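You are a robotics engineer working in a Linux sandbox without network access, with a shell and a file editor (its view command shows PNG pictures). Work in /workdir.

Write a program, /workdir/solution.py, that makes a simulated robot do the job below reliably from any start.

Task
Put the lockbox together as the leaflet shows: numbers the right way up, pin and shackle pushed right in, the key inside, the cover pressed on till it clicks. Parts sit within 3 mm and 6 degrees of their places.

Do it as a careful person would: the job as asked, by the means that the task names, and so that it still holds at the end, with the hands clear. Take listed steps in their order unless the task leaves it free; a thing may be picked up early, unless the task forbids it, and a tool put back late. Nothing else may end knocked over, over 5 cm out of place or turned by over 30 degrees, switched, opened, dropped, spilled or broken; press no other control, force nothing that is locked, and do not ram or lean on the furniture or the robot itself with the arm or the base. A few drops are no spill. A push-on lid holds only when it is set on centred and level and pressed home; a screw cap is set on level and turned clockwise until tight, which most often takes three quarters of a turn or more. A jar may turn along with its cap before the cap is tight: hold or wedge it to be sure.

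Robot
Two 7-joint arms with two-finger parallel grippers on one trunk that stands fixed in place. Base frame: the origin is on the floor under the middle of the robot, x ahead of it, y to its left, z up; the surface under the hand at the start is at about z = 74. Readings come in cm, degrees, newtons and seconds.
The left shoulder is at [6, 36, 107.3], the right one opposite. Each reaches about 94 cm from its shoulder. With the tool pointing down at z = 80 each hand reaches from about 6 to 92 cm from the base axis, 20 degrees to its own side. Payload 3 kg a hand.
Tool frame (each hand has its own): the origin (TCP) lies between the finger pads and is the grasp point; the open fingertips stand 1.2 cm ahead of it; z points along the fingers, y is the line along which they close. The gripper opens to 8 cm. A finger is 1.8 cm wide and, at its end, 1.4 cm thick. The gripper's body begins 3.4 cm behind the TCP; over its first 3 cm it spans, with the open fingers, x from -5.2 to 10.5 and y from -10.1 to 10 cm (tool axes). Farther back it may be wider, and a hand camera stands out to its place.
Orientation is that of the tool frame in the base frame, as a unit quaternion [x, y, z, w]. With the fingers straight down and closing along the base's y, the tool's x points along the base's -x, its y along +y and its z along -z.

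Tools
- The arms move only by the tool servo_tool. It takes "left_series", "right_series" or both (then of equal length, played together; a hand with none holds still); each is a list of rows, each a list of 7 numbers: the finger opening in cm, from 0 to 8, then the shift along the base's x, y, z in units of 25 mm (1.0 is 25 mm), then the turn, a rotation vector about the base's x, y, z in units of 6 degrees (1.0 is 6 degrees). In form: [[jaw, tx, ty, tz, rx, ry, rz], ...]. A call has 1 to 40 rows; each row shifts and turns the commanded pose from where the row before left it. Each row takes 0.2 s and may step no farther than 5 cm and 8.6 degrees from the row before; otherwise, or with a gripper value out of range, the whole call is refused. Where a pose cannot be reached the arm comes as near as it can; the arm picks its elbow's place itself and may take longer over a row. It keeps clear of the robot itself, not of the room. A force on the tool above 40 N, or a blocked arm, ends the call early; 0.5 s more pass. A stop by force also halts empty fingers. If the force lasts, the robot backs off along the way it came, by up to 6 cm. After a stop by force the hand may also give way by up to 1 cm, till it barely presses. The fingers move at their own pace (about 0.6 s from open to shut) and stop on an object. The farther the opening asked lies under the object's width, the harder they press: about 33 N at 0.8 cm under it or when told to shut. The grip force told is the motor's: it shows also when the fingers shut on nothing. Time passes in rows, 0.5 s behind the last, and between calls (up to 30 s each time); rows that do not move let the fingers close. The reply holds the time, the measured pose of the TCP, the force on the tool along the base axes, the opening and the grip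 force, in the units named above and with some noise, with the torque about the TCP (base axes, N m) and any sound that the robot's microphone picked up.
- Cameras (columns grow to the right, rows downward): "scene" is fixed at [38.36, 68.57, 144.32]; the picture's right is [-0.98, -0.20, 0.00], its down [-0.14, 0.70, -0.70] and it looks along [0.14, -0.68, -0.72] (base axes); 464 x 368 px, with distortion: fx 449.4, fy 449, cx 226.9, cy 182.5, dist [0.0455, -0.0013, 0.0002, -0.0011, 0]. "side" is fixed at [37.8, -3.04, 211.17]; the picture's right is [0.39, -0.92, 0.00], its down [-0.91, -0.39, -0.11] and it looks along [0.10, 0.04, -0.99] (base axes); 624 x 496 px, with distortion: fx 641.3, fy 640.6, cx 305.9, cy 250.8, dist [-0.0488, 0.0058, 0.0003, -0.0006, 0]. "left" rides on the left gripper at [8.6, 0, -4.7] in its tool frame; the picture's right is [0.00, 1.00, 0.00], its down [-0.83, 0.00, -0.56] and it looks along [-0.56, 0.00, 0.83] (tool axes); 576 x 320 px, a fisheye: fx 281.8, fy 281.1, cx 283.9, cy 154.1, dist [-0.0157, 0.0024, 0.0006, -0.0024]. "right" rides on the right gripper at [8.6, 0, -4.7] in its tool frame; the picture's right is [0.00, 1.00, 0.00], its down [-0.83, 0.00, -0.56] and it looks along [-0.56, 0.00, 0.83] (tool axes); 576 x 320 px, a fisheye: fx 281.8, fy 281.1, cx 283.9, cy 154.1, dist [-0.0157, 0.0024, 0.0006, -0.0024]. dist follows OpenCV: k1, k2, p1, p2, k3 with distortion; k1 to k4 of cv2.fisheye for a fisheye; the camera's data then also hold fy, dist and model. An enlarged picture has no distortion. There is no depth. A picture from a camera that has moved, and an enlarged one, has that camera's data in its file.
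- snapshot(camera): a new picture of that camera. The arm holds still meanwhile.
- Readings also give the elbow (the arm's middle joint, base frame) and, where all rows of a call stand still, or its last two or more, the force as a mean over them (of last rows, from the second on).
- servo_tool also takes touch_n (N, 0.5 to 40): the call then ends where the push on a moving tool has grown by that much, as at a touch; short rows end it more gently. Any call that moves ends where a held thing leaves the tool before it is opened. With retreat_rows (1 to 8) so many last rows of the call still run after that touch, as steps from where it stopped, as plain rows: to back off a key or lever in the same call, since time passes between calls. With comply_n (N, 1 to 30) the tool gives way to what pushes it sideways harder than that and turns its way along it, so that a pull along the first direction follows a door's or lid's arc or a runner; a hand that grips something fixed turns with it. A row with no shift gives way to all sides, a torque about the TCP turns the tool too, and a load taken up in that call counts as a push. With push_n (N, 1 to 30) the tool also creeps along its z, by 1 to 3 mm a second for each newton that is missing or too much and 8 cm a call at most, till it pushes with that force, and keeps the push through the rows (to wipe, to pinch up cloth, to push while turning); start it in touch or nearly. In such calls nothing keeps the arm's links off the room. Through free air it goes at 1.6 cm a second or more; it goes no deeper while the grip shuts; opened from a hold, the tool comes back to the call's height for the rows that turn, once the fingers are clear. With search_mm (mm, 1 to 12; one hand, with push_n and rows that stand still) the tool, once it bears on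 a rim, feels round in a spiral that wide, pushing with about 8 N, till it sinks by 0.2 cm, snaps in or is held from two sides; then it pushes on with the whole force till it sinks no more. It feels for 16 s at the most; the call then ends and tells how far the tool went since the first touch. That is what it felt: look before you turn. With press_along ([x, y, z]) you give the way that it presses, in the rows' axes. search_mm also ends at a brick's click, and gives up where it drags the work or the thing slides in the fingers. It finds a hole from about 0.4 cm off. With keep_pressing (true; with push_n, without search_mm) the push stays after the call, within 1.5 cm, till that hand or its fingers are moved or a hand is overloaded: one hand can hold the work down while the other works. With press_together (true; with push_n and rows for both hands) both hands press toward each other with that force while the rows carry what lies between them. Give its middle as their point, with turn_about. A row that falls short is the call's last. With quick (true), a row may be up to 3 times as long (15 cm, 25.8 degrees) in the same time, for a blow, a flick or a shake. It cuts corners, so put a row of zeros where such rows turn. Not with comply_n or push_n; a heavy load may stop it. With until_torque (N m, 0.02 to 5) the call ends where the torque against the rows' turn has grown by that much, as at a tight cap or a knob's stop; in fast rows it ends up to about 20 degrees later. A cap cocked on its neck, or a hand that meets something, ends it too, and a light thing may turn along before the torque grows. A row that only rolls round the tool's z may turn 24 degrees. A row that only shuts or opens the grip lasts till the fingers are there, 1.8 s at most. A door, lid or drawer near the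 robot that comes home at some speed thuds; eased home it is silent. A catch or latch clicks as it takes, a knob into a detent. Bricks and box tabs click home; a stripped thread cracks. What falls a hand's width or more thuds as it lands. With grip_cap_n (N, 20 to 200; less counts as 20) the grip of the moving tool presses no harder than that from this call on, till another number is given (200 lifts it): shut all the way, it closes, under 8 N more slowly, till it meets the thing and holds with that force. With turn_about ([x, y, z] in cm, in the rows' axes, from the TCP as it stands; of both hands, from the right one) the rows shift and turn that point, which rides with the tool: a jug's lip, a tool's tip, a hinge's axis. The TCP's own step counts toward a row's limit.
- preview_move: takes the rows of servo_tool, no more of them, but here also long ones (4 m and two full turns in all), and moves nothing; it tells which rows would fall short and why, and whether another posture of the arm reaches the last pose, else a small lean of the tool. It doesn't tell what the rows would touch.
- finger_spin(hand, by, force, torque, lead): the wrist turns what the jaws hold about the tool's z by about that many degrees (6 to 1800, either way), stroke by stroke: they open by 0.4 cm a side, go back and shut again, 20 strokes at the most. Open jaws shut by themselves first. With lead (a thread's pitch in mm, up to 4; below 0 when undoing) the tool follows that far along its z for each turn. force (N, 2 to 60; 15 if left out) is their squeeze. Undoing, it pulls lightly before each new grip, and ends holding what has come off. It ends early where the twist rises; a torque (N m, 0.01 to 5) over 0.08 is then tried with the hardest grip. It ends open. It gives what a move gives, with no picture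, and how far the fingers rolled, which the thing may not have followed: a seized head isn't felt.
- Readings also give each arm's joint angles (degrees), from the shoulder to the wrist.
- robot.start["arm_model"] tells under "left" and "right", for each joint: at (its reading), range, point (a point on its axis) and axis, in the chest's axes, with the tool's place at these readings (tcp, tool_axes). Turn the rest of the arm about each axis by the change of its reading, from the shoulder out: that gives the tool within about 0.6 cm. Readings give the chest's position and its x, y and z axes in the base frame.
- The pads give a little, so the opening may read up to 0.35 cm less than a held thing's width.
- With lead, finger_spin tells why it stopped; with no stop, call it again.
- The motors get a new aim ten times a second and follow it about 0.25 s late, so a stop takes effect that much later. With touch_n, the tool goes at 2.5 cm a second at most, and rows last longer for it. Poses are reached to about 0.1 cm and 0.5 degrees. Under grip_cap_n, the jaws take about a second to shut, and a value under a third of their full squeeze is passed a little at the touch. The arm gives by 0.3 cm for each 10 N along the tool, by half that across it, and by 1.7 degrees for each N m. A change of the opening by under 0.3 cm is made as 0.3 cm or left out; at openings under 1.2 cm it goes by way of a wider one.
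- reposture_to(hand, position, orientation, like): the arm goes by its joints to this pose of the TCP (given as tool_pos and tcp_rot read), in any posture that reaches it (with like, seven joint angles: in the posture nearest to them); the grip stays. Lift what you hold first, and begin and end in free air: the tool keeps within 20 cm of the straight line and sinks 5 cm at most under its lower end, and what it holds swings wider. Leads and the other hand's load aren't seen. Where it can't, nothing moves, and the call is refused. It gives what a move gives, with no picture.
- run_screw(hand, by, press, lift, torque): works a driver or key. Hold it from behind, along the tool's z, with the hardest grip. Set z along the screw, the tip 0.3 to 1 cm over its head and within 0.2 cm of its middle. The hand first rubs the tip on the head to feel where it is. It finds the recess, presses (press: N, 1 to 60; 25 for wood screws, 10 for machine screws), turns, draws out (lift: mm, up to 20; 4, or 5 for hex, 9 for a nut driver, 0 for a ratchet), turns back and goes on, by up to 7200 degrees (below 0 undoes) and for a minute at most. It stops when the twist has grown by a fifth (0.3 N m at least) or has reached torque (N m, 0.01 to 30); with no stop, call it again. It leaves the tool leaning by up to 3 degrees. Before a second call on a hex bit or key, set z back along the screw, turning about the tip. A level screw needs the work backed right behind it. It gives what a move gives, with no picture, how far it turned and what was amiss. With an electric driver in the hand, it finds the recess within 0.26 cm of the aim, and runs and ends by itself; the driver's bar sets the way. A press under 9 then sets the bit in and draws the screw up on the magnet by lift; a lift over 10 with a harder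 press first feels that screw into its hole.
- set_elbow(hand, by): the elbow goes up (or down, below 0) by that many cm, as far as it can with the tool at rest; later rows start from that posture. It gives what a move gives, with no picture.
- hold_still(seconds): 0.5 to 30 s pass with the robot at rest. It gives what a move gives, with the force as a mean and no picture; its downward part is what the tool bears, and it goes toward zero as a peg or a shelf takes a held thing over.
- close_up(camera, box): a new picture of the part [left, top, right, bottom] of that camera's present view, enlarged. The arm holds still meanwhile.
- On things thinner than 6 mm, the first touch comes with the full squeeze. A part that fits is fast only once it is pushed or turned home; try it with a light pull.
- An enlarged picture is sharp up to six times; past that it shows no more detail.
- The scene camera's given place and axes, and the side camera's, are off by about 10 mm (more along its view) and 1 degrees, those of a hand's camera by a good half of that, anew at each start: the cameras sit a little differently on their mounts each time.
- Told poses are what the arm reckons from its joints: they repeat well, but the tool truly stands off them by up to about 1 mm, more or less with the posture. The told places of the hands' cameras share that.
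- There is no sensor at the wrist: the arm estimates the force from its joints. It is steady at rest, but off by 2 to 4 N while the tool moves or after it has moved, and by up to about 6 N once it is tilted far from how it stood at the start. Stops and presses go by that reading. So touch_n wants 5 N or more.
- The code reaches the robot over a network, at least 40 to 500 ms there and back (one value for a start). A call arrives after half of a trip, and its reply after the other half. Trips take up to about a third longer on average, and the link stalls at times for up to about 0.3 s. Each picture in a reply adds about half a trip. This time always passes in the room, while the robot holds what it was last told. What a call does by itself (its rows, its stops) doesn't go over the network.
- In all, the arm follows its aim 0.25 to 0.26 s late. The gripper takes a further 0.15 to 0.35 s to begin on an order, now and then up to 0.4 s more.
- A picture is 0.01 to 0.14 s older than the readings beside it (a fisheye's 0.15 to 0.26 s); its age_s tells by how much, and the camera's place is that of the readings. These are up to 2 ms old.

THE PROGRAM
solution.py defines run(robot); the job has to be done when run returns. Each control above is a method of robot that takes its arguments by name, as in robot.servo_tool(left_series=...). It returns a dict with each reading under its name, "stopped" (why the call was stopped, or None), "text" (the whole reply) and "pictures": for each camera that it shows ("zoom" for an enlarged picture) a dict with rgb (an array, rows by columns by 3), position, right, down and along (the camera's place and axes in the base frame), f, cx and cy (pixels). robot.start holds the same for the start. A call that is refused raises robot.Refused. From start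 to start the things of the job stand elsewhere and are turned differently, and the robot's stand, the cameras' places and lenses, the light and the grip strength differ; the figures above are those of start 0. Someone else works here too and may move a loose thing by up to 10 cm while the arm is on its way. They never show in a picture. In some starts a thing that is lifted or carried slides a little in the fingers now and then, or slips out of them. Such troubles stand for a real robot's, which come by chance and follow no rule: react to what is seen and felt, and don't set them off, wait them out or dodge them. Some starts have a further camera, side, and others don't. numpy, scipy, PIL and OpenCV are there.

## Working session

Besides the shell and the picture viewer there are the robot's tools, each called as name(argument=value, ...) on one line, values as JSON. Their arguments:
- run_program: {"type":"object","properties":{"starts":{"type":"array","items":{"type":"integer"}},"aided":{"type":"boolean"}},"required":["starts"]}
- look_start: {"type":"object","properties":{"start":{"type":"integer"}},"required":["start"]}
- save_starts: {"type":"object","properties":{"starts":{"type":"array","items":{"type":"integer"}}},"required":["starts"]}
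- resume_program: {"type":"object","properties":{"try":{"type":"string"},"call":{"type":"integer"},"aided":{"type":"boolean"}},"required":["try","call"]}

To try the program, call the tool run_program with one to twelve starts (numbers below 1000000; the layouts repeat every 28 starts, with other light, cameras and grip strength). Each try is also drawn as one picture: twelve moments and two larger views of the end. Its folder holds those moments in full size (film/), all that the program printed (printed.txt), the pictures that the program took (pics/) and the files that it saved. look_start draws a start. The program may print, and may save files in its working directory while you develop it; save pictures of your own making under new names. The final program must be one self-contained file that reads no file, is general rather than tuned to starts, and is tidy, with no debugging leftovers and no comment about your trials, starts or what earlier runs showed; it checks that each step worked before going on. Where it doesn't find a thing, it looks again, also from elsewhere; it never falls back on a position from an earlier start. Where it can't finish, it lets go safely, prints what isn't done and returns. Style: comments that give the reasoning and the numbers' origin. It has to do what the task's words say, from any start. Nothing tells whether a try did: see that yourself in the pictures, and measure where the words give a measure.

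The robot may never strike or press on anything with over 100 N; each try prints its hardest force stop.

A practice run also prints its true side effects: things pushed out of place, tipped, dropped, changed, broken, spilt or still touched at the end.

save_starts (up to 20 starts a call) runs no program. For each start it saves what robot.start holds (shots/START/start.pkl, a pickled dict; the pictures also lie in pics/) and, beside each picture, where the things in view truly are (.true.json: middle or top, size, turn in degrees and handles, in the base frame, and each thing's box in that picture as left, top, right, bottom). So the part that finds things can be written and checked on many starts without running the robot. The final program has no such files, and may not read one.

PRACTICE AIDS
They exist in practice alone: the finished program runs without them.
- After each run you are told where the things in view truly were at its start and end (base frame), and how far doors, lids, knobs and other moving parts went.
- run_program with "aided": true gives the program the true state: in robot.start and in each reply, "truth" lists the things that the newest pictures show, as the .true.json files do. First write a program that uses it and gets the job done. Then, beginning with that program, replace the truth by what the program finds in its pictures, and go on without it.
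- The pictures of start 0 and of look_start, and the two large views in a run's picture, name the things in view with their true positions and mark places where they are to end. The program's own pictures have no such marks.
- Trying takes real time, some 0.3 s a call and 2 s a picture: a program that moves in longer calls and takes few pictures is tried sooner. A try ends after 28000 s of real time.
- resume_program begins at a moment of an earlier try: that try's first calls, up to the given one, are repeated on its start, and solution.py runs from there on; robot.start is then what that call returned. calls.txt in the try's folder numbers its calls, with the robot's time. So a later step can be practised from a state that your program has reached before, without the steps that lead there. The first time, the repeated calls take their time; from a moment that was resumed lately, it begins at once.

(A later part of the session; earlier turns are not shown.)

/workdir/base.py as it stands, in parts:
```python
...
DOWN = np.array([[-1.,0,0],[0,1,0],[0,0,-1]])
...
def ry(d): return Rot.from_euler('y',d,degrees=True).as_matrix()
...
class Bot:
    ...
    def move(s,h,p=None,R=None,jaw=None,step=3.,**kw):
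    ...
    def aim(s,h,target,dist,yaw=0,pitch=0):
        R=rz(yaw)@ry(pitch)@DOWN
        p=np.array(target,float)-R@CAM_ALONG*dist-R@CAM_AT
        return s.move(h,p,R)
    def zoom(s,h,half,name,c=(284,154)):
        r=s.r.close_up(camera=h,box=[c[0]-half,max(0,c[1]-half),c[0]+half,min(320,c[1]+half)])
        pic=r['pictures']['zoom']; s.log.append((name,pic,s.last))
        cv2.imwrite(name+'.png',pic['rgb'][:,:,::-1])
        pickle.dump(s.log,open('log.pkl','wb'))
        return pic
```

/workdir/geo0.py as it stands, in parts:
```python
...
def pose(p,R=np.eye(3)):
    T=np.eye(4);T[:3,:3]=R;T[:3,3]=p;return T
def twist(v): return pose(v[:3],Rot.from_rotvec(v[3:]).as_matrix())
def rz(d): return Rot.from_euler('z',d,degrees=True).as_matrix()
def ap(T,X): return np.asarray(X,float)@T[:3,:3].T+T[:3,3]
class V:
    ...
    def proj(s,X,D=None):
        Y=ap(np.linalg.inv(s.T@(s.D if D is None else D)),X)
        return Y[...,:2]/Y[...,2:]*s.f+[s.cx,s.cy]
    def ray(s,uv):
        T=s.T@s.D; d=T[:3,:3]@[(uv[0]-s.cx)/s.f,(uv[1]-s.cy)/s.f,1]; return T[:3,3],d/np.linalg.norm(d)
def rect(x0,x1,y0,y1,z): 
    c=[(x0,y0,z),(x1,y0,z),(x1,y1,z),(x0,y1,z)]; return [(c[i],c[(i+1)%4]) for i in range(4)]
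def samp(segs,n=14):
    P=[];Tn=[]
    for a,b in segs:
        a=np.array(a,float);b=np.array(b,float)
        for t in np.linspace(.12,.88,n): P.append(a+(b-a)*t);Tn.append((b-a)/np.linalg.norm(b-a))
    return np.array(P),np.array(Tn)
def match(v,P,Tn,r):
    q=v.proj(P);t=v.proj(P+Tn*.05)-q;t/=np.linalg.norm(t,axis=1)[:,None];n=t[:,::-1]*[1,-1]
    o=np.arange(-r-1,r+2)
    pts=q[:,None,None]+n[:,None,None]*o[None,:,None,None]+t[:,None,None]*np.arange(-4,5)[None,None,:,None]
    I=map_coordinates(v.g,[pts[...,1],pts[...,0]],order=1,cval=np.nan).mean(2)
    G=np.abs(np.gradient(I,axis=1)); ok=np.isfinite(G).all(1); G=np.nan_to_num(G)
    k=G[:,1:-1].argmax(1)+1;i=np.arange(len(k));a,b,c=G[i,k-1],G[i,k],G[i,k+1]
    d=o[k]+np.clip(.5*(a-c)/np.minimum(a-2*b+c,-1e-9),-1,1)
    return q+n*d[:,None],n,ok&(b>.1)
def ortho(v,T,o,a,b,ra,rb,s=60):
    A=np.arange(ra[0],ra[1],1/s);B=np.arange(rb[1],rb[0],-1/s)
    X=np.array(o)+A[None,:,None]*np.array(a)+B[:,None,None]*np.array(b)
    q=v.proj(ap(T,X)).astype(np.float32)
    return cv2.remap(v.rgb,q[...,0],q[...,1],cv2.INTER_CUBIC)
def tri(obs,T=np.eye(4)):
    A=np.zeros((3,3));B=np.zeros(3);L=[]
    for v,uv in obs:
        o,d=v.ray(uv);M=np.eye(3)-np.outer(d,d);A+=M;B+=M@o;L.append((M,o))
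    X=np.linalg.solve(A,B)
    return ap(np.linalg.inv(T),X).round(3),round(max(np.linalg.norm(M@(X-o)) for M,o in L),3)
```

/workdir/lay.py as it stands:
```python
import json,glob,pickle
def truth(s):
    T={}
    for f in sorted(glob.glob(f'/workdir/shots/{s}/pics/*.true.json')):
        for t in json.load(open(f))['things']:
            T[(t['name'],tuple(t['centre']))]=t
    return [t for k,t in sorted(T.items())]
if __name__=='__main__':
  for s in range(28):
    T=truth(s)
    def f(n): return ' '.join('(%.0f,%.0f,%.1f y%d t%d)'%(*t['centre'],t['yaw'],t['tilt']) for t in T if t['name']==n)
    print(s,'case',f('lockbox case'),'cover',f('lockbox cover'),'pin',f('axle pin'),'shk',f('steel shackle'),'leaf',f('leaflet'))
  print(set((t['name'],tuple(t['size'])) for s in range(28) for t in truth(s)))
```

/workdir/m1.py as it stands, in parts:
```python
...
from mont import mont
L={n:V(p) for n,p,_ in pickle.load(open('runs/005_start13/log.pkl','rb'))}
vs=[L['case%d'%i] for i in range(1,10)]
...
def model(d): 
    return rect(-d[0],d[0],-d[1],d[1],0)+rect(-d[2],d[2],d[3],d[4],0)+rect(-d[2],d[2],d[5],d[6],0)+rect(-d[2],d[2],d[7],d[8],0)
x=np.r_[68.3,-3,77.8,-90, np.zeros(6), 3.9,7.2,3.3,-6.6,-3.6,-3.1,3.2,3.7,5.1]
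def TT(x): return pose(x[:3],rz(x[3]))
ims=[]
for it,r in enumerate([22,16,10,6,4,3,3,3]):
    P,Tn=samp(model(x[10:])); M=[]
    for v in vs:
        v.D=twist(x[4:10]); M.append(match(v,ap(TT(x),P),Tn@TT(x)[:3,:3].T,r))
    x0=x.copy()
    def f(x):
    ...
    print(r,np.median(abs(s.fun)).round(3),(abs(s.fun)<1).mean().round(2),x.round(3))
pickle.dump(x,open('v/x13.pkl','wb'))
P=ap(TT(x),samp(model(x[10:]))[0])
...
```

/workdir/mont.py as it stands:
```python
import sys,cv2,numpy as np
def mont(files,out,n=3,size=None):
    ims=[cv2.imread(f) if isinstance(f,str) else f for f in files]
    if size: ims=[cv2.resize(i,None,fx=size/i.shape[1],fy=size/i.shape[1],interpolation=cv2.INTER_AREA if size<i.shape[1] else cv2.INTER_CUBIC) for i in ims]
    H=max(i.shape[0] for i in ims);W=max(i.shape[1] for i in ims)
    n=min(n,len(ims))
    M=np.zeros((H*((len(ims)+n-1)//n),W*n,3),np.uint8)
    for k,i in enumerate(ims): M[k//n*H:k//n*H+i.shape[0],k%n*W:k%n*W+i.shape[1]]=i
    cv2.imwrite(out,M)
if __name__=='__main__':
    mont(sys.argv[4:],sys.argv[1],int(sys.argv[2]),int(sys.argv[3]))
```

View /workdir/v/a.png

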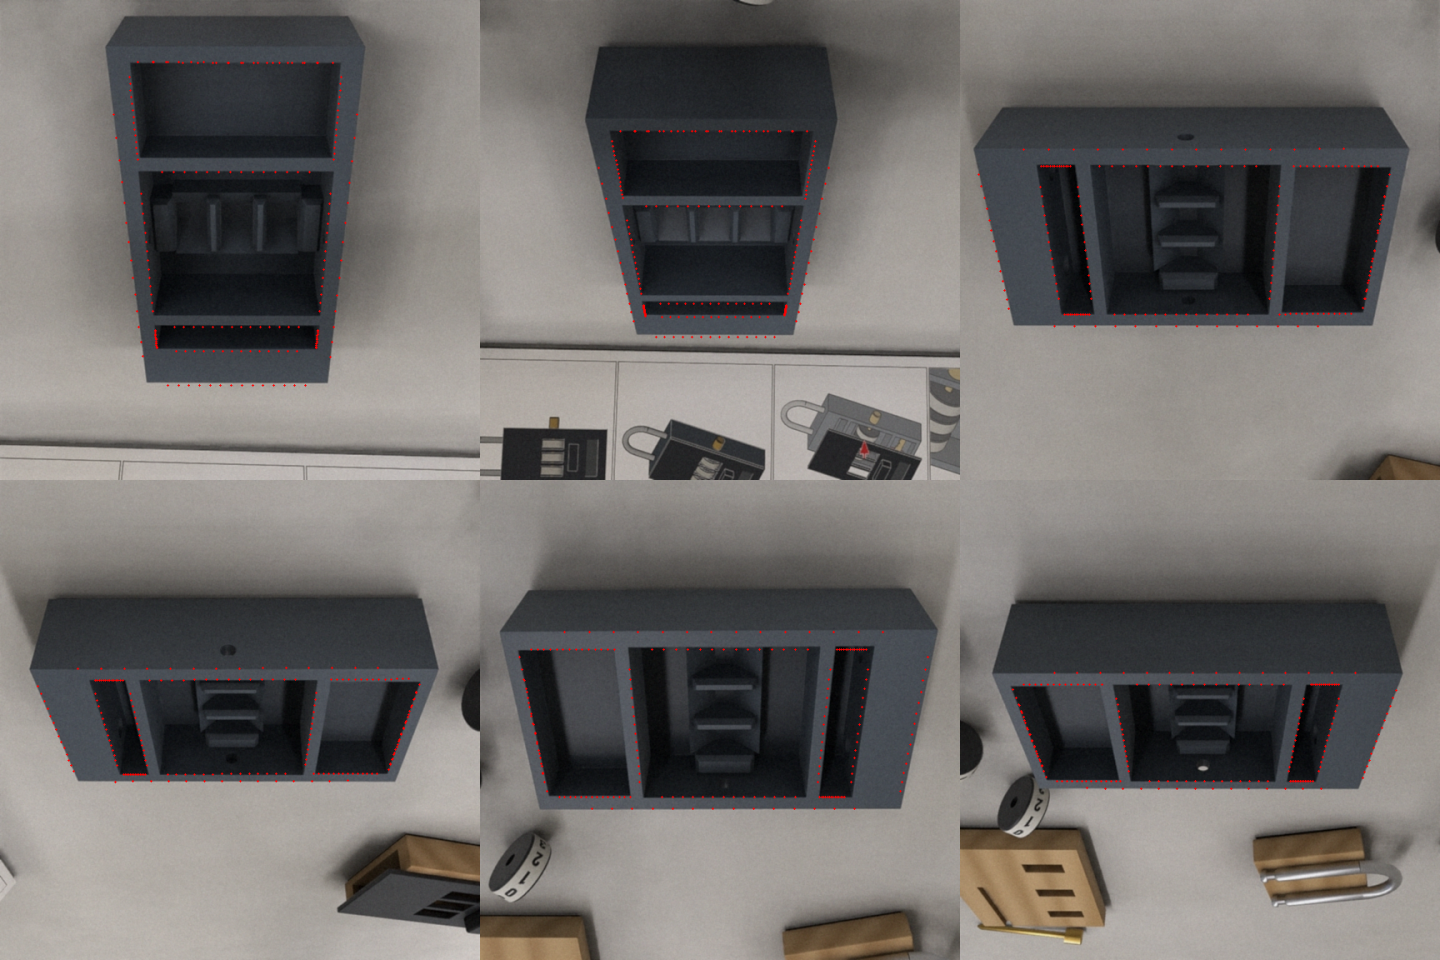

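```bash
cd /workdir; cat > m0.py <<'E'
import cv2,numpy as np
H=cv2.getPerspectiveTransform(np.float32([(169,75),(417,81),(402,527),(164,521)]),np.float32([(-3.9,7.2),(3.9,7.2),(3.9,-7.2),(-3.9,-7.2)]))
print(cv2.perspectiveTransform(np.float32([[(187,139),(396,144),(395,186),(187,180),(186,196),(393,202),(386,401),(184,394),(187,411),(383,416),(381,512),(186,507)]]),H).round(2))
E
python3 m0.py
python3 - <<'E'
import re
s=open('/workdir/geo0.py').read()
s=s.replace("def match(v,P,Tn,r):","def match(v,P,Tn,r,pol=0):").replace("G=np.abs(np.gradient(I,axis=1));","G=np.gradient(I,axis=1);pol=np.zeros(len(P))+pol;G=np.where(pol[:,None]==0,abs(G),G*pol[:,None]);")
open('/workdir/geo0.py','w').write(s)
s=open('/workdir/m1.py').read()
s=s.replace("3.3,-6.6,-3.6,-3.1,3.2,3.7,5.1]","3.3,-6.6,-3.5,-3.0,3.3,3.8,5.1]")
s=s.replace("v.D=twist(x[4:10]); M.append(match(v,ap(TT(x),P),Tn@TT(x)[:3,:3].T,r))","""v.D=twist(x[4:10]); q,n,ok=match(v,ap(TT(x),P),Tn@TT(x)[:3,:3].T,r,-1)
        c=ap(np.linalg.inv(TT(x)),v.T[:3,3]); out=np.cross(Tn,[0,0,1]); ok[:56]&=(((c-P)*out).sum(1)<0)[:56]
        M.append((q,n,ok))""").replace(",r,-1)",",r,1)")
s=s.replace("x0=x.copy()","x0=x.copy();np.set_printoptions(suppress=True,linewidth=200)").replace("[22,16,10,6,4,3,3,3]","[20,14,10,8,6,4,3,3,3]")
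open('/workdir/m1.py','w').write(s)
E
python3 m1.py
```

```text
[[[-3.31  5.22]
  [ 3.3   5.22]
  [ 3.31  3.9 ]
  [-3.29  3.93]
  [-3.32  3.42]
  [ 3.27  3.39]
  [ 3.25 -3.03]
  [-3.3  -2.96]
  [-3.19 -3.52]
  [ 3.16 -3.52]
  [ 3.2  -6.71]
  [-3.18 -6.71]]]
20 6.478 0.13 [ 67.836  -2.695  76.602 -82.425  -1.149  -0.083   1.261   0.024   0.05   -0.132   3.9     7.199   3.3    -6.602  -3.498  -3.002   3.302   3.8     5.097]
14 2.393 0.23 [ 67.755  -2.592  76.147 -80.347  -1.543  -0.23    1.803   0.026   0.067  -0.159   3.9     7.199   3.301  -6.602  -3.497  -3.001   3.303   3.8     5.096]
10 2.304 0.27 [ 67.746  -2.545  76.168 -79.871  -1.629  -0.269   1.832   0.024   0.07   -0.163   3.9     7.199   3.301  -6.603  -3.496  -3.001   3.303   3.8     5.096]
8 1.497 0.4 [ 67.659  -2.578  76.197 -80.032  -1.696  -0.209   1.725   0.024   0.073  -0.158   3.896   7.332   3.32   -6.521  -3.352  -2.917   3.478   3.884   5.046]
6 1.204 0.45 [ 67.745  -2.574  76.086 -80.346  -1.775  -0.316   1.769   0.021   0.076  -0.148   3.924   7.453   3.328  -6.612  -3.441  -3.007   3.419   3.81    4.962]
4 0.943 0.52 [ 67.807  -2.577  75.984 -80.514  -1.749  -0.39    1.82    0.019   0.075  -0.142   3.93    7.516   3.331  -6.678  -3.504  -3.07    3.375   3.768   4.924]
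3 0.772 0.57 [ 67.839  -2.577  75.954 -80.554  -1.767  -0.439   1.85    0.018   0.076  -0.14    3.934   7.544   3.328  -6.705  -3.536  -3.102   3.347   3.74    4.898]
3 0.771 0.58 [ 67.842  -2.583  75.938 -80.616  -1.738  -0.436   1.891   0.018   0.075  -0.139   3.928   7.54    3.325  -6.698  -3.53   -3.099   3.341   3.735   4.891]
3 0.808 0.59 [ 67.854  -2.592  75.905 -80.825  -1.68   -0.432   1.975   0.019   0.073  -0.136   3.911   7.533   3.311  -6.686  -3.522  -3.098   3.326   3.717   4.873]
```

```bash
cd /workdir; sed -i 's/,r,1)/,r,-1)/; s/rect(-d\[2\],d\[2\],d\[3\],d\[4\],0)/rect(-d[9],d[9],d[3],d[4],0)/; s/3.3,-6.6,-3.5,-3.0,3.3,3.8,5.1\]/3.3,-6.7,-3.5,-3.0,3.4,3.9,5.2,3.2]/' m1.py; python3 m1.py
```

```text
20 3.318 0.18 [ 68.291  -2.931  78.527 -85.911  -0.943  -0.756  -0.251  -0.069   0.04   -0.054   3.706   7.116   3.493  -6.702  -3.5    -3.      3.398   3.899   5.199   3.36 ]
14 2.076 0.27 [ 68.277  -2.922  78.303 -88.014  -0.258  -0.239   0.156  -0.052   0.014  -0.026   3.706   7.119   3.55   -6.704  -3.501  -3.002   3.397   3.898   5.197   3.36 ]
10 1.547 0.37 [ 68.27   -2.961  77.906 -88.761   0.002   0.356   0.451  -0.021   0.004  -0.004   3.706   7.201   3.549  -6.703  -3.501  -3.002   3.397   3.899   5.197   3.284]
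8 0.913 0.54 [ 68.267  -3.073  77.789 -89.938   0.211   0.832   0.845   0.     -0.004   0.007   3.792   7.101   3.284  -6.614  -3.453  -2.96    3.356   3.862   5.128   3.169]
6 0.703 0.64 [ 68.262  -3.101  77.755 -90.167   0.257   0.895   1.036   0.004  -0.006   0.007   3.803   7.049   3.222  -6.561  -3.426  -2.936   3.33    3.833   5.089   3.135]
4 0.642 0.65 [ 68.259  -3.104  77.734 -90.233   0.273   0.923   1.078   0.006  -0.007   0.008   3.797   7.041   3.215  -6.551  -3.421  -2.932   3.326   3.828   5.082   3.129]
3 0.63 0.66 [ 68.258  -3.105  77.728 -90.255   0.278   0.935   1.089   0.006  -0.007   0.008   3.796   7.039   3.212  -6.549  -3.421  -2.933   3.324   3.828   5.081   3.127]
3 0.631 0.66 [ 68.258  -3.105  77.728 -90.254   0.278   0.937   1.088   0.006  -0.007   0.008   3.796   7.039   3.212  -6.549  -3.421  -2.933   3.325   3.828   5.081   3.127]
3 0.631 0.66 [ 68.258  -3.105  77.728 -90.254   0.278   0.937   1.088   0.006  -0.007   0.008   3.796   7.039   3.212  -6.549  -3.421  -2.933   3.325   3.828   5.081   3.127]
```

```bash
cd /workdir; cat > m2.py <<'E'
from geo0 import *
from mont import mont
np.set_printoptions(suppress=True,linewidth=200,precision=3)
L={n:V(p) for n,p,_ in pickle.load(open('runs/005_start13/log.pkl','rb'))}
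vs=[L['case%d'%i] for i in range(1,10)]
x=pickle.load(open('v/x13.pkl','rb'))
def model(d): 
    return rect(-d[0],d[0],-d[1],d[1],0)+rect(-d[9],d[9],d[3],d[4],0)+rect(-d[2],d[2],d[5],d[6],0)+rect(-d[2],d[2],d[7],d[8],0)
T=pose([68.3,-3.0,77.8],rz(-90))
d=x[10:]*7.2/x[11]; T0=pose(x[:3],rz(x[3]))
Ds=[]
for v in vs:
    C=np.linalg.inv(T0)@v.T@twist(x[4:10]); C[:3,3]*=7.2/x[11]; D=np.linalg.inv(v.T)@T@C
    Ds.append(np.r_[D[:3,3],Rot.from_matrix(D[:3,:3]).as_rotvec()])
y=np.r_[d,1.,np.concatenate(Ds)]
f0=[v.f for v in vs]
for r in [5,3,2,2]:
    P,Tn=samp(model(y[:10]));M=[]
    for i,v in enumerate(vs):
        v.D=twist(y[11+6*i:17+6*i]); q,n,ok=match(v,ap(T,P),Tn@T[:3,:3].T,r,-1)
        c=ap(np.linalg.inv(T),v.T[:3,3]); out=np.cross(Tn,[0,0,1]); ok[:56]&=(((c-P)*out).sum(1)<0)[:56]
        M.append((q,n,ok))
    def f(y):
        P=ap(T,samp(model(y[:10]))[0])
        return np.concatenate([((v.proj(P,twist(y[11+6*i:17+6*i]))-q)*n).sum(1)[ok] for i,(v,(q,n,ok)) in enumerate(zip(vs,M))]+[[(y[0]-3.9)*1000,(y[1]-7.2)*1000]])
    s=least_squares(f,y,loss='cauchy',f_scale=r/4,x_scale='jac');y=s.x
    print(np.median(abs(s.fun)),y[:11])
print(y[11:].reshape(-1,6)*[1,1,1,57.3,57.3,57.3])
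for i,v in enumerate(vs): v.D=twist(y[11+6*i:17+6*i])
for i in range(1,10): L['caseZ%d'%i].D=L['case%d'%i].D
pickle.dump((L,T),open('v/L13.pkl','wb'))
def grid(im,ra,rb,s):
    im=np.clip((im[:,:,::-1].astype(float)-10)*2.6,0,255).astype(np.uint8)
    for a in np.arange(np.ceil(ra[0]*2)/2,ra[1],.5):
        u=int(round((a-ra[0])*s)); cv2.line(im,(u,0),(u,8),(0,0,255)); cv2.putText(im,'%g'%a,(u-10,20),0,.35,(0,0,255))
    for b in np.arange(np.ceil(rb[0]*2)/2,rb[1],.5):
        u=int(round((rb[1]-b)*s)); cv2.line(im,(0,u),(8,u),(0,0,255)); cv2.putText(im,'%g'%b,(10,u+4),0,.35,(0,0,255))
    return im
ims=[grid(ortho(L[n],T,[xx,0,0],[0,1,0],[0,0,1],(-2.5,2.5),(-4,.5),100),(-2.5,2.5),(-4,.5),100) for n,xx in (('caseZ4',3.9),('caseZ4',-3.3),('caseZ6',3.3))]
mont(ims,'v/a.png',3)
E
python3 m2.py
```

```text
0.11700547256879845 [  3.9     7.2     3.298  -6.7    -3.501  -3.002   3.402   3.915   5.199   3.204 144.598]
0.0918939930825766 [     3.9        7.2        3.297     -6.701     -3.501     -3.002      3.403      3.916      5.2        3.204 -48324.019]
0.08696417566318002 [      3.9         7.2         3.298      -6.704      -3.503      -3.003       3.402       3.917       5.2         3.203 -294587.387]
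0.08684029528135986 [       3.9          7.2          3.298       -6.704       -3.503       -3.003        3.402        3.917        5.2          3.203 -2357784.731]
[[ 0.427  0.872  0.446 -0.065 -0.488  0.145]
 [ 0.531  0.823  0.512 -0.201 -0.604  0.147]
 [ 0.354  0.932  0.584 -0.021 -0.671  0.134]
 [ 0.43   0.86   0.61  -0.022 -0.731  0.025]
 [ 0.324  0.756  0.662 -0.004 -0.596  0.387]
 [ 0.343  0.712  0.424 -0.055 -0.408  0.231]
 [ 0.415  0.897  0.572  0.011 -0.619  0.212]
 [ 0.321  0.841  0.539 -0.018 -0.496  0.468]
 [ 0.336  0.863  0.549  0.176 -0.499  0.257]]
```

View /workdir/v/a.png

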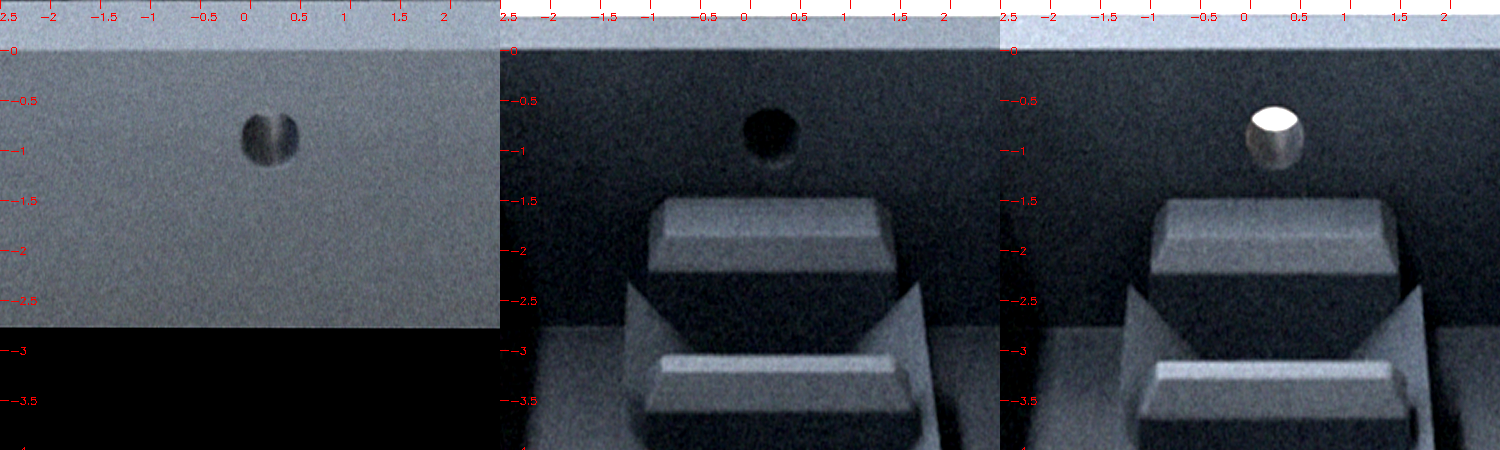

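```bash
cd /workdir; cat > m3.py <<'E'
from geo0 import *
from mont import mont
np.set_printoptions(suppress=True,linewidth=200,precision=3)
L,T=pickle.load(open('v/L13.pkl','rb'))
Z1,Z3=L['caseZ1'],L['caseZ3']
def t(n,a,b): print(n,tri([(Z1,(a[0]-576,a[1])),(Z3,(b[0]-1152,b[1]))],T))
t('div1 top +x-y',(783,196),(1483,189))
t('div1 top -x+y',(802,320),(1329,203))
t('div1 shoulder +x-y',(775,180),(1491,172))
t('div2 top +x-y',(911,196),(1481,293))
t('div2 top -x+y',(925,320),(1334,307))
t('div2 shoulder +x-y',(901,180),(1488,278))
t('end top +x-y',(1043,196),(1480,393))
t('end shoulder +x-y',(1031,180),(1487,377))
def onz(v,uv,z):
    o,d=v.ray(uv);return ap(np.linalg.inv(T),o+d*(77.8+z-o[2])/d[2])
def ony(v,uv,ax,val):
    o,d=v.ray(uv);Ti=np.linalg.inv(T);o=ap(Ti,o);d=Ti[:3,:3]@d;return o+d*(val-o[ax])/d[ax]
print('floor',ony(Z1,(850-576,381),1,3.4))
print('V top',ony(Z3,(1317-1152,371),0,-2.5), ony(Z1,(850-576,163),1,-1.2),ony(Z1,(850-576,327),1,1.6))
print('key floor',ony(L['case1'],(283,163),1,-3.5))
ims=[np.clip((L[n].rgb[:,:,::-1].astype(float)-10)*2.6,0,255).astype(np.uint8) for n in ('case1','case9','case5')]
mont(ims,'v/a.png',3)
E
python3 m3.py
```

```text
div1 top +x-y (array([ 0.992, -0.881, -1.278]), np.float64(0.004))
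div1 top -x+y (array([ 0.766,  1.257, -1.303]), np.float64(0.012))
div1 shoulder +x-y (array([ 1.115, -0.994, -1.53 ]), np.float64(0.007))
div2 top +x-y (array([-0.785, -0.87 , -1.311]), np.float64(0.01))
div2 top -x+y (array([-1.031,  1.263, -1.329]), np.float64(0.004))
div2 shoulder +x-y (array([-0.657, -0.985, -1.532]), np.float64(0.005))
end top +x-y (array([-2.62 , -0.875, -1.313]), np.float64(0.013))
end shoulder +x-y (array([-2.472, -0.992, -1.534]), np.float64(0.0))
floor [ 0.099  3.4   -2.672]
V top [-2.5    1.604 -1.722] [ 0.06 -1.2  -1.64] [ 0.076  1.6   -1.628]
key floor [ 0.006 -3.5   -1.737]
```

View /workdir/v/a.png

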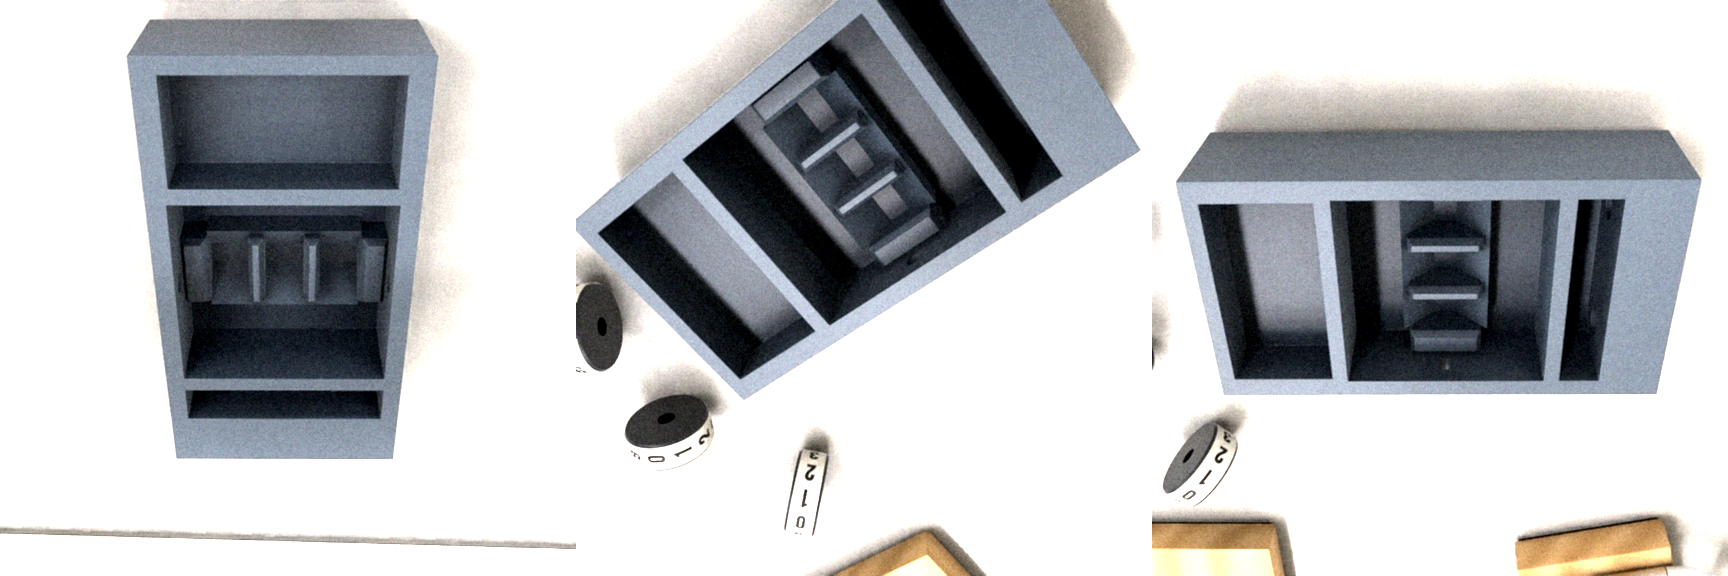

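```bash
cd /workdir; cat > exp.py <<'E'
def run(robot):
    b=Bot(robot)
    T={t['name']:t for t in robot.start['truth']}
    def fingers(h):
        for w in (8,5,2):
            b.move(h,jaw=w); b.last=robot.hold_still(seconds=.5)
            print(w,b.last[h+'_width'])
            du=int(282*np.arctan((w/2+.9)/9.8))
            for s in (-1,1):
                b.zoom(h,52,'f_%s_%d_%d'%(h,w,s),(284+s*du,268))
        b.move(h,jaw=8)
    b.move('left',[40,35,100]);b.move('right',[40,-35,100])
    fingers('left');fingers('right')
    c=T['lockbox case']; C=np.array(c['centre'])
    for h,o,sg in (('left','right',1),('right','left',-1)):
        for k,(yaw,pitch,d) in enumerate([(0,30,22),(0,0,22),(0,-20,30),(70,0,22),(70,25,30),(-70,0,22),(-70,25,30),(-130,0,24),(-130,25,24),(-30,10,36)]):
            b.aim(h,C+[0,0,1],d,yaw-sg*25,pitch)
            b.zoom(h,int(2300/d),'case_%s_%d'%(h,k))
        b.move(h,[40,35*sg,100],DOWN)
    b.move('left',[50,15,100],DOWN,jaw=3)
    b.move('right',[50,-30,112],rz(90)@ry(-50)@DOWN)
    b.aim('right',[50,15,106],42,90,-56)
    b.zoom('right',120,'hand0')
    b.move('left',R=rz(-90)@DOWN)
    b.zoom('right',120,'hand1')
    b.aim('right',[50,15,101],34,90,-56)
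    b.zoom('right',48,'hand2')
    b.move('left',R=DOWN)
    b.zoom('right',48,'hand3')
E
cat base.py exp.py > solution.py
```

```text
(no output)
```

run_program(starts=[9], aided=true)

```text
start 9: the program ran to its end; ended at 91 s after 80 calls; force stops 0; side effects: none; picture: runs/006_start9/film.png
truly, at the start (base frame, cm): lockbox case middle [49.8, 3.1, 75.9], turned -104.0 degrees; number wheel middle [65.1, 9.8, 75.5], turned -151.0 degrees; number wheel middle [68.9, 4.3, 75.5], turned 138.0 degrees; number wheel middle [67.7, -0.5, 75.5], turned 130.0 degrees; axle pin middle [56.4, -29.6, 74.5], turned -13.0 degrees; steel shackle middle [74.2, -13.0, 76.2], turned -87.0 degrees; door key middle [54.7, 17.2, 74.5], turned -65.0 degrees; lockbox cover middle [54.6, 23.6, 76.3], turned -34.0 degrees; cover rest block middle [56.1, 29.8, 75.2], turned -101.0 degrees; wheel holder middle [61.0, -15.0, 74.8], turned -90.0 degrees; shackle block middle [72.9, -13.0, 74.9], turned -87.0 degrees
truly, at the end (base frame, cm): lockbox case middle [49.8, 3.1, 75.9], turned -104.0 degrees; number wheel middle [65.1, 9.8, 75.5], turned -151.0 degrees; number wheel middle [68.9, 4.3, 75.5], turned 138.0 degrees; number wheel middle [67.7, -0.5, 75.5], turned 130.0 degrees; axle pin middle [56.4, -29.6, 74.5], turned -13.0 degrees; steel shackle middle [74.2, -13.0, 76.2], turned -87.0 degrees; door key middle [54.7, 17.2, 74.5], turned -65.0 degrees; lockbox cover middle [54.6, 23.6, 76.3], turned -34.0 degrees; cover rest block middle [56.1, 29.8, 75.2], turned -101.0 degrees; wheel holder middle [61.0, -15.0, 74.8], turned -90.0 degrees; shackle block middle [72.9, -13.0, 74.9], turned -87.0 degrees
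.01 None
5 5.01
right to [ 40. -35. 100.] err [-0.02  0.01 -0.06] F [0.1, 2.3, 0.2] w 2.01 None
2 2.01
right to [ 40. -35. 100.] err [-0.02  0.   -0.06] F [0.1, 2.6, 0.1] w 7.92 None
left to [52.99  1.61 90.48] err [ 0.06 -0.01  0.  ] F [0.6, 0.4, -0.8] w 8.01 None
left to [46.41  4.68 90.42] err [ 0.06  0.04 -0.08] F [0.5, 0.8, -1.2] w 8.01 None
left to [36.55  9.28 93.01] err [ 0.07  0.01 -0.03] F [0.1, -1.3, 0.7] w 8.01 None
left to [47.15  0.45 90.42] err [-0.    0.05  0.03] F [0.6, -0.3, 0.7] w 8.01 None
left to [50.54  3.84 98.63] err [ 0.05 -0.   -0.05] F [-0.1, -0.1, -0.6] w 8.01 None
left to [50.13  6.83 90.42] err [ 0.06  0.13 -0.06] F [0.8, -0.2, -0.2] w 8.01 None
left to [49.71  2.05 98.63] err [ 0.1   0.06 -0.08] F [1.9, 0.3, 0.7] w 8.01 None
left to [54.21  5.16 92.07] err [ 0.14  0.07 -0.12] F [1.5, -0.4, 0.7] w 8.01 None
left to [47.98  2.25 92.71] err [ 0.09  0.06 -0.01] F [0.8, 0.4, -0.5] w 8.01 None
left to [ 45.75   8.88 103.64] err [ 0.14  0.03 -0.16] F [0.0, 0.2, -0.3] w 8.01 None
left to [ 40.  35. 100.] err [ 0.04  0.04 -0.05] F [0.6, 0.6, 0.2] w 8.01 None
right to [52.99  4.59 90.48] err [0.   0.03 0.1 ] F [0.1, 0.1, 2.0] w 7.92 None
right to [46.41  1.52 90.42] err [0.08 0.01 0.05] F [0.2, 2.7, -0.2] w 7.92 None
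right to [36.55 -3.08 93.01] err [ 0.03 -0.05  0.04] F [1.5, 1.7, -1.6] w 7.92 None
right to [50.13 -0.63 90.42] err [0.02 0.07 0.07] F [-0.8, 1.5, -0.3] w 7.92 None
right to [49.71  4.15 98.63] err [ 0.06 -0.01  0.04] F [1.7, 0.7, 0.5] w 7.92 None
right to [47.15  5.75 90.42] err [ 0.14  0.05 -0.05] F [1.3, 0.2, -0.6] w 7.92 None
right to [50.54  2.36 98.63] err [ 0.13  0.14 -0.05] F [-0.3, 4.3, 1.1] w 7.92 None
right to [51.06  7.8  92.07] err [ 0.21 -0.11 -0.09] F [0.1, 1.2, 0.0] w 7.92 None
right to [49.28  1.16 92.71] err [ 0.15  0.02 -0.07] F [0.1, 2.3, 0.5] w 7.92 None
right to [ 42.77   3.72 103.64] err [ 0.15  0.1  -0.11] F [-0.8, 0.3, 1.1] w 7.92 None
right to [ 40. -35. 100.] err [ 0.23  0.09 -0.09] F [-0.5, 2.4, 0.0] w 7.92 None
left to [ 50.  15. 100.] err [ 0.11  0.02 -0.04] F [-0.3, 0.6, 0.7] w 3.0 None
right to [ 50. -30. 112.] err [ 0.21  0.   -0.15] F [-0.1, 4.2, 2.4] w 7.92 None
right to [ 50.   -18.3  110.41] err [ 0.22 -0.02 -0.11] F [-1.2, 2.1, 1.2] w 7.92 None
left to [ 50.  15. 100.] err [ 0.12  0.06 -0.08] F [0.5, 0.5, -0.2] w 3.0 None
right to [ 50.   -10.3  105.43] err [ 0.27 -0.05 -0.17] F [-0.6, 2.9, 1.8] w 7.92 None
left to [ 50.  15. 100.] err [ 0.11  0.05 -0.06] F [0.5, 0.9, 1.7] w 3.0 None
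```

save_starts(starts=[28,56,29,57,1009,5001])

```text
shots/28: start.pkl, pics/000_scene.true.json, pics/000_right.true.json, pics/000_left.true.json, pics/000_side.true.json
shots/56: start.pkl, pics/000_scene.true.json, pics/000_right.true.json, pics/000_left.true.json, pics/000_side.true.json
shots/29: start.pkl, pics/000_scene.true.json, pics/000_right.true.json, pics/000_left.true.json, pics/000_side.true.json
shots/57: start.pkl, pics/000_scene.true.json, pics/000_right.true.json, pics/000_left.true.json, pics/000_side.true.json
shots/1009: start.pkl, pics/000_scene.true.json, pics/000_right.true.json, pics/000_left.true.json, pics/000_side.true.json
shots/5001: start.pkl, pics/000_scene.true.json, pics/000_right.true.json, pics/000_left.true.json, pics/000_side.true.json
```

```bash
cd /workdir; python3 -c "
from lay import truth
import pickle
for s in (0,28,56,1,29,57,1009,17,5001):
    d=pickle.load(open(f'shots/{s}/start.pkl','rb'))
    print(s,list(d['pictures']),d['left_tool_pos'],[(t['centre'][:2],t['yaw']) for t in truth(s) if t['name'] in('lockbox case','axle pin','lockbox cover')])
"; cd runs/006_start9; python3 ../../mont.py ../../v/a.png 4 450 f_left_8_-1.png f_left_8_1.png f_right_5_-1.png f_right_2_1.png hand0.png hand1.png hand2.png hand3.png
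```

```text
0 ['scene', 'right', 'left', 'side'] [56.78, 13.08, 102.08] [([59.7, -18.5], -91.0), ([60.7, 0.2], 89.0), ([53.1, 33.0], -178.0)]
28 ['scene', 'right', 'left', 'side'] [52.19, 11.63, 101.18] [([59.7, -18.5], -91.0), ([60.7, 0.2], 89.0), ([53.1, 33.0], -178.0)]
56 ['scene', 'right', 'left', 'side'] [54.75, 13.73, 104.71] [([59.7, -18.5], -91.0), ([60.7, 0.2], 89.0), ([53.1, 33.0], -178.0)]
1 ['scene', 'right', 'left', 'side'] [60.95, 31.81, 103.55] [([40.6, -11.6], 48.0), ([69.4, 14.2], 99.0), ([52.2, 30.1], 22.0)]
29 ['scene', 'right', 'left', 'side'] [56.76, 34.08, 99.02] [([40.6, -11.6], 48.0), ([69.4, 14.2], 99.0), ([52.2, 30.1], 22.0)]
57 ['scene', 'right', 'left', 'side'] [51.04, 31.25, 108.66] [([40.6, -11.6], 48.0), ([69.4, 14.2], 99.0), ([52.2, 30.1], 22.0)]
1009 ['scene', 'right', 'left', 'side'] [45.63, 33.73, 105.31] [([40.6, -11.6], 48.0), ([69.4, 14.2], 99.0), ([52.2, 30.1], 22.0)]
17 ['scene', 'right', 'left', 'side'] [51.23, 23.39, 98.77] [([31.4, -19.5], 37.0), ([55.7, 7.9], -32.0), ([57.7, 37.5], 178.0)]
5001 ['scene', 'right', 'left', 'side'] [65.1, 24.82, 104.77] [([31.4, -19.5], 37.0), ([55.7, 7.9], -32.0), ([57.7, 37.5], 178.0)]
```

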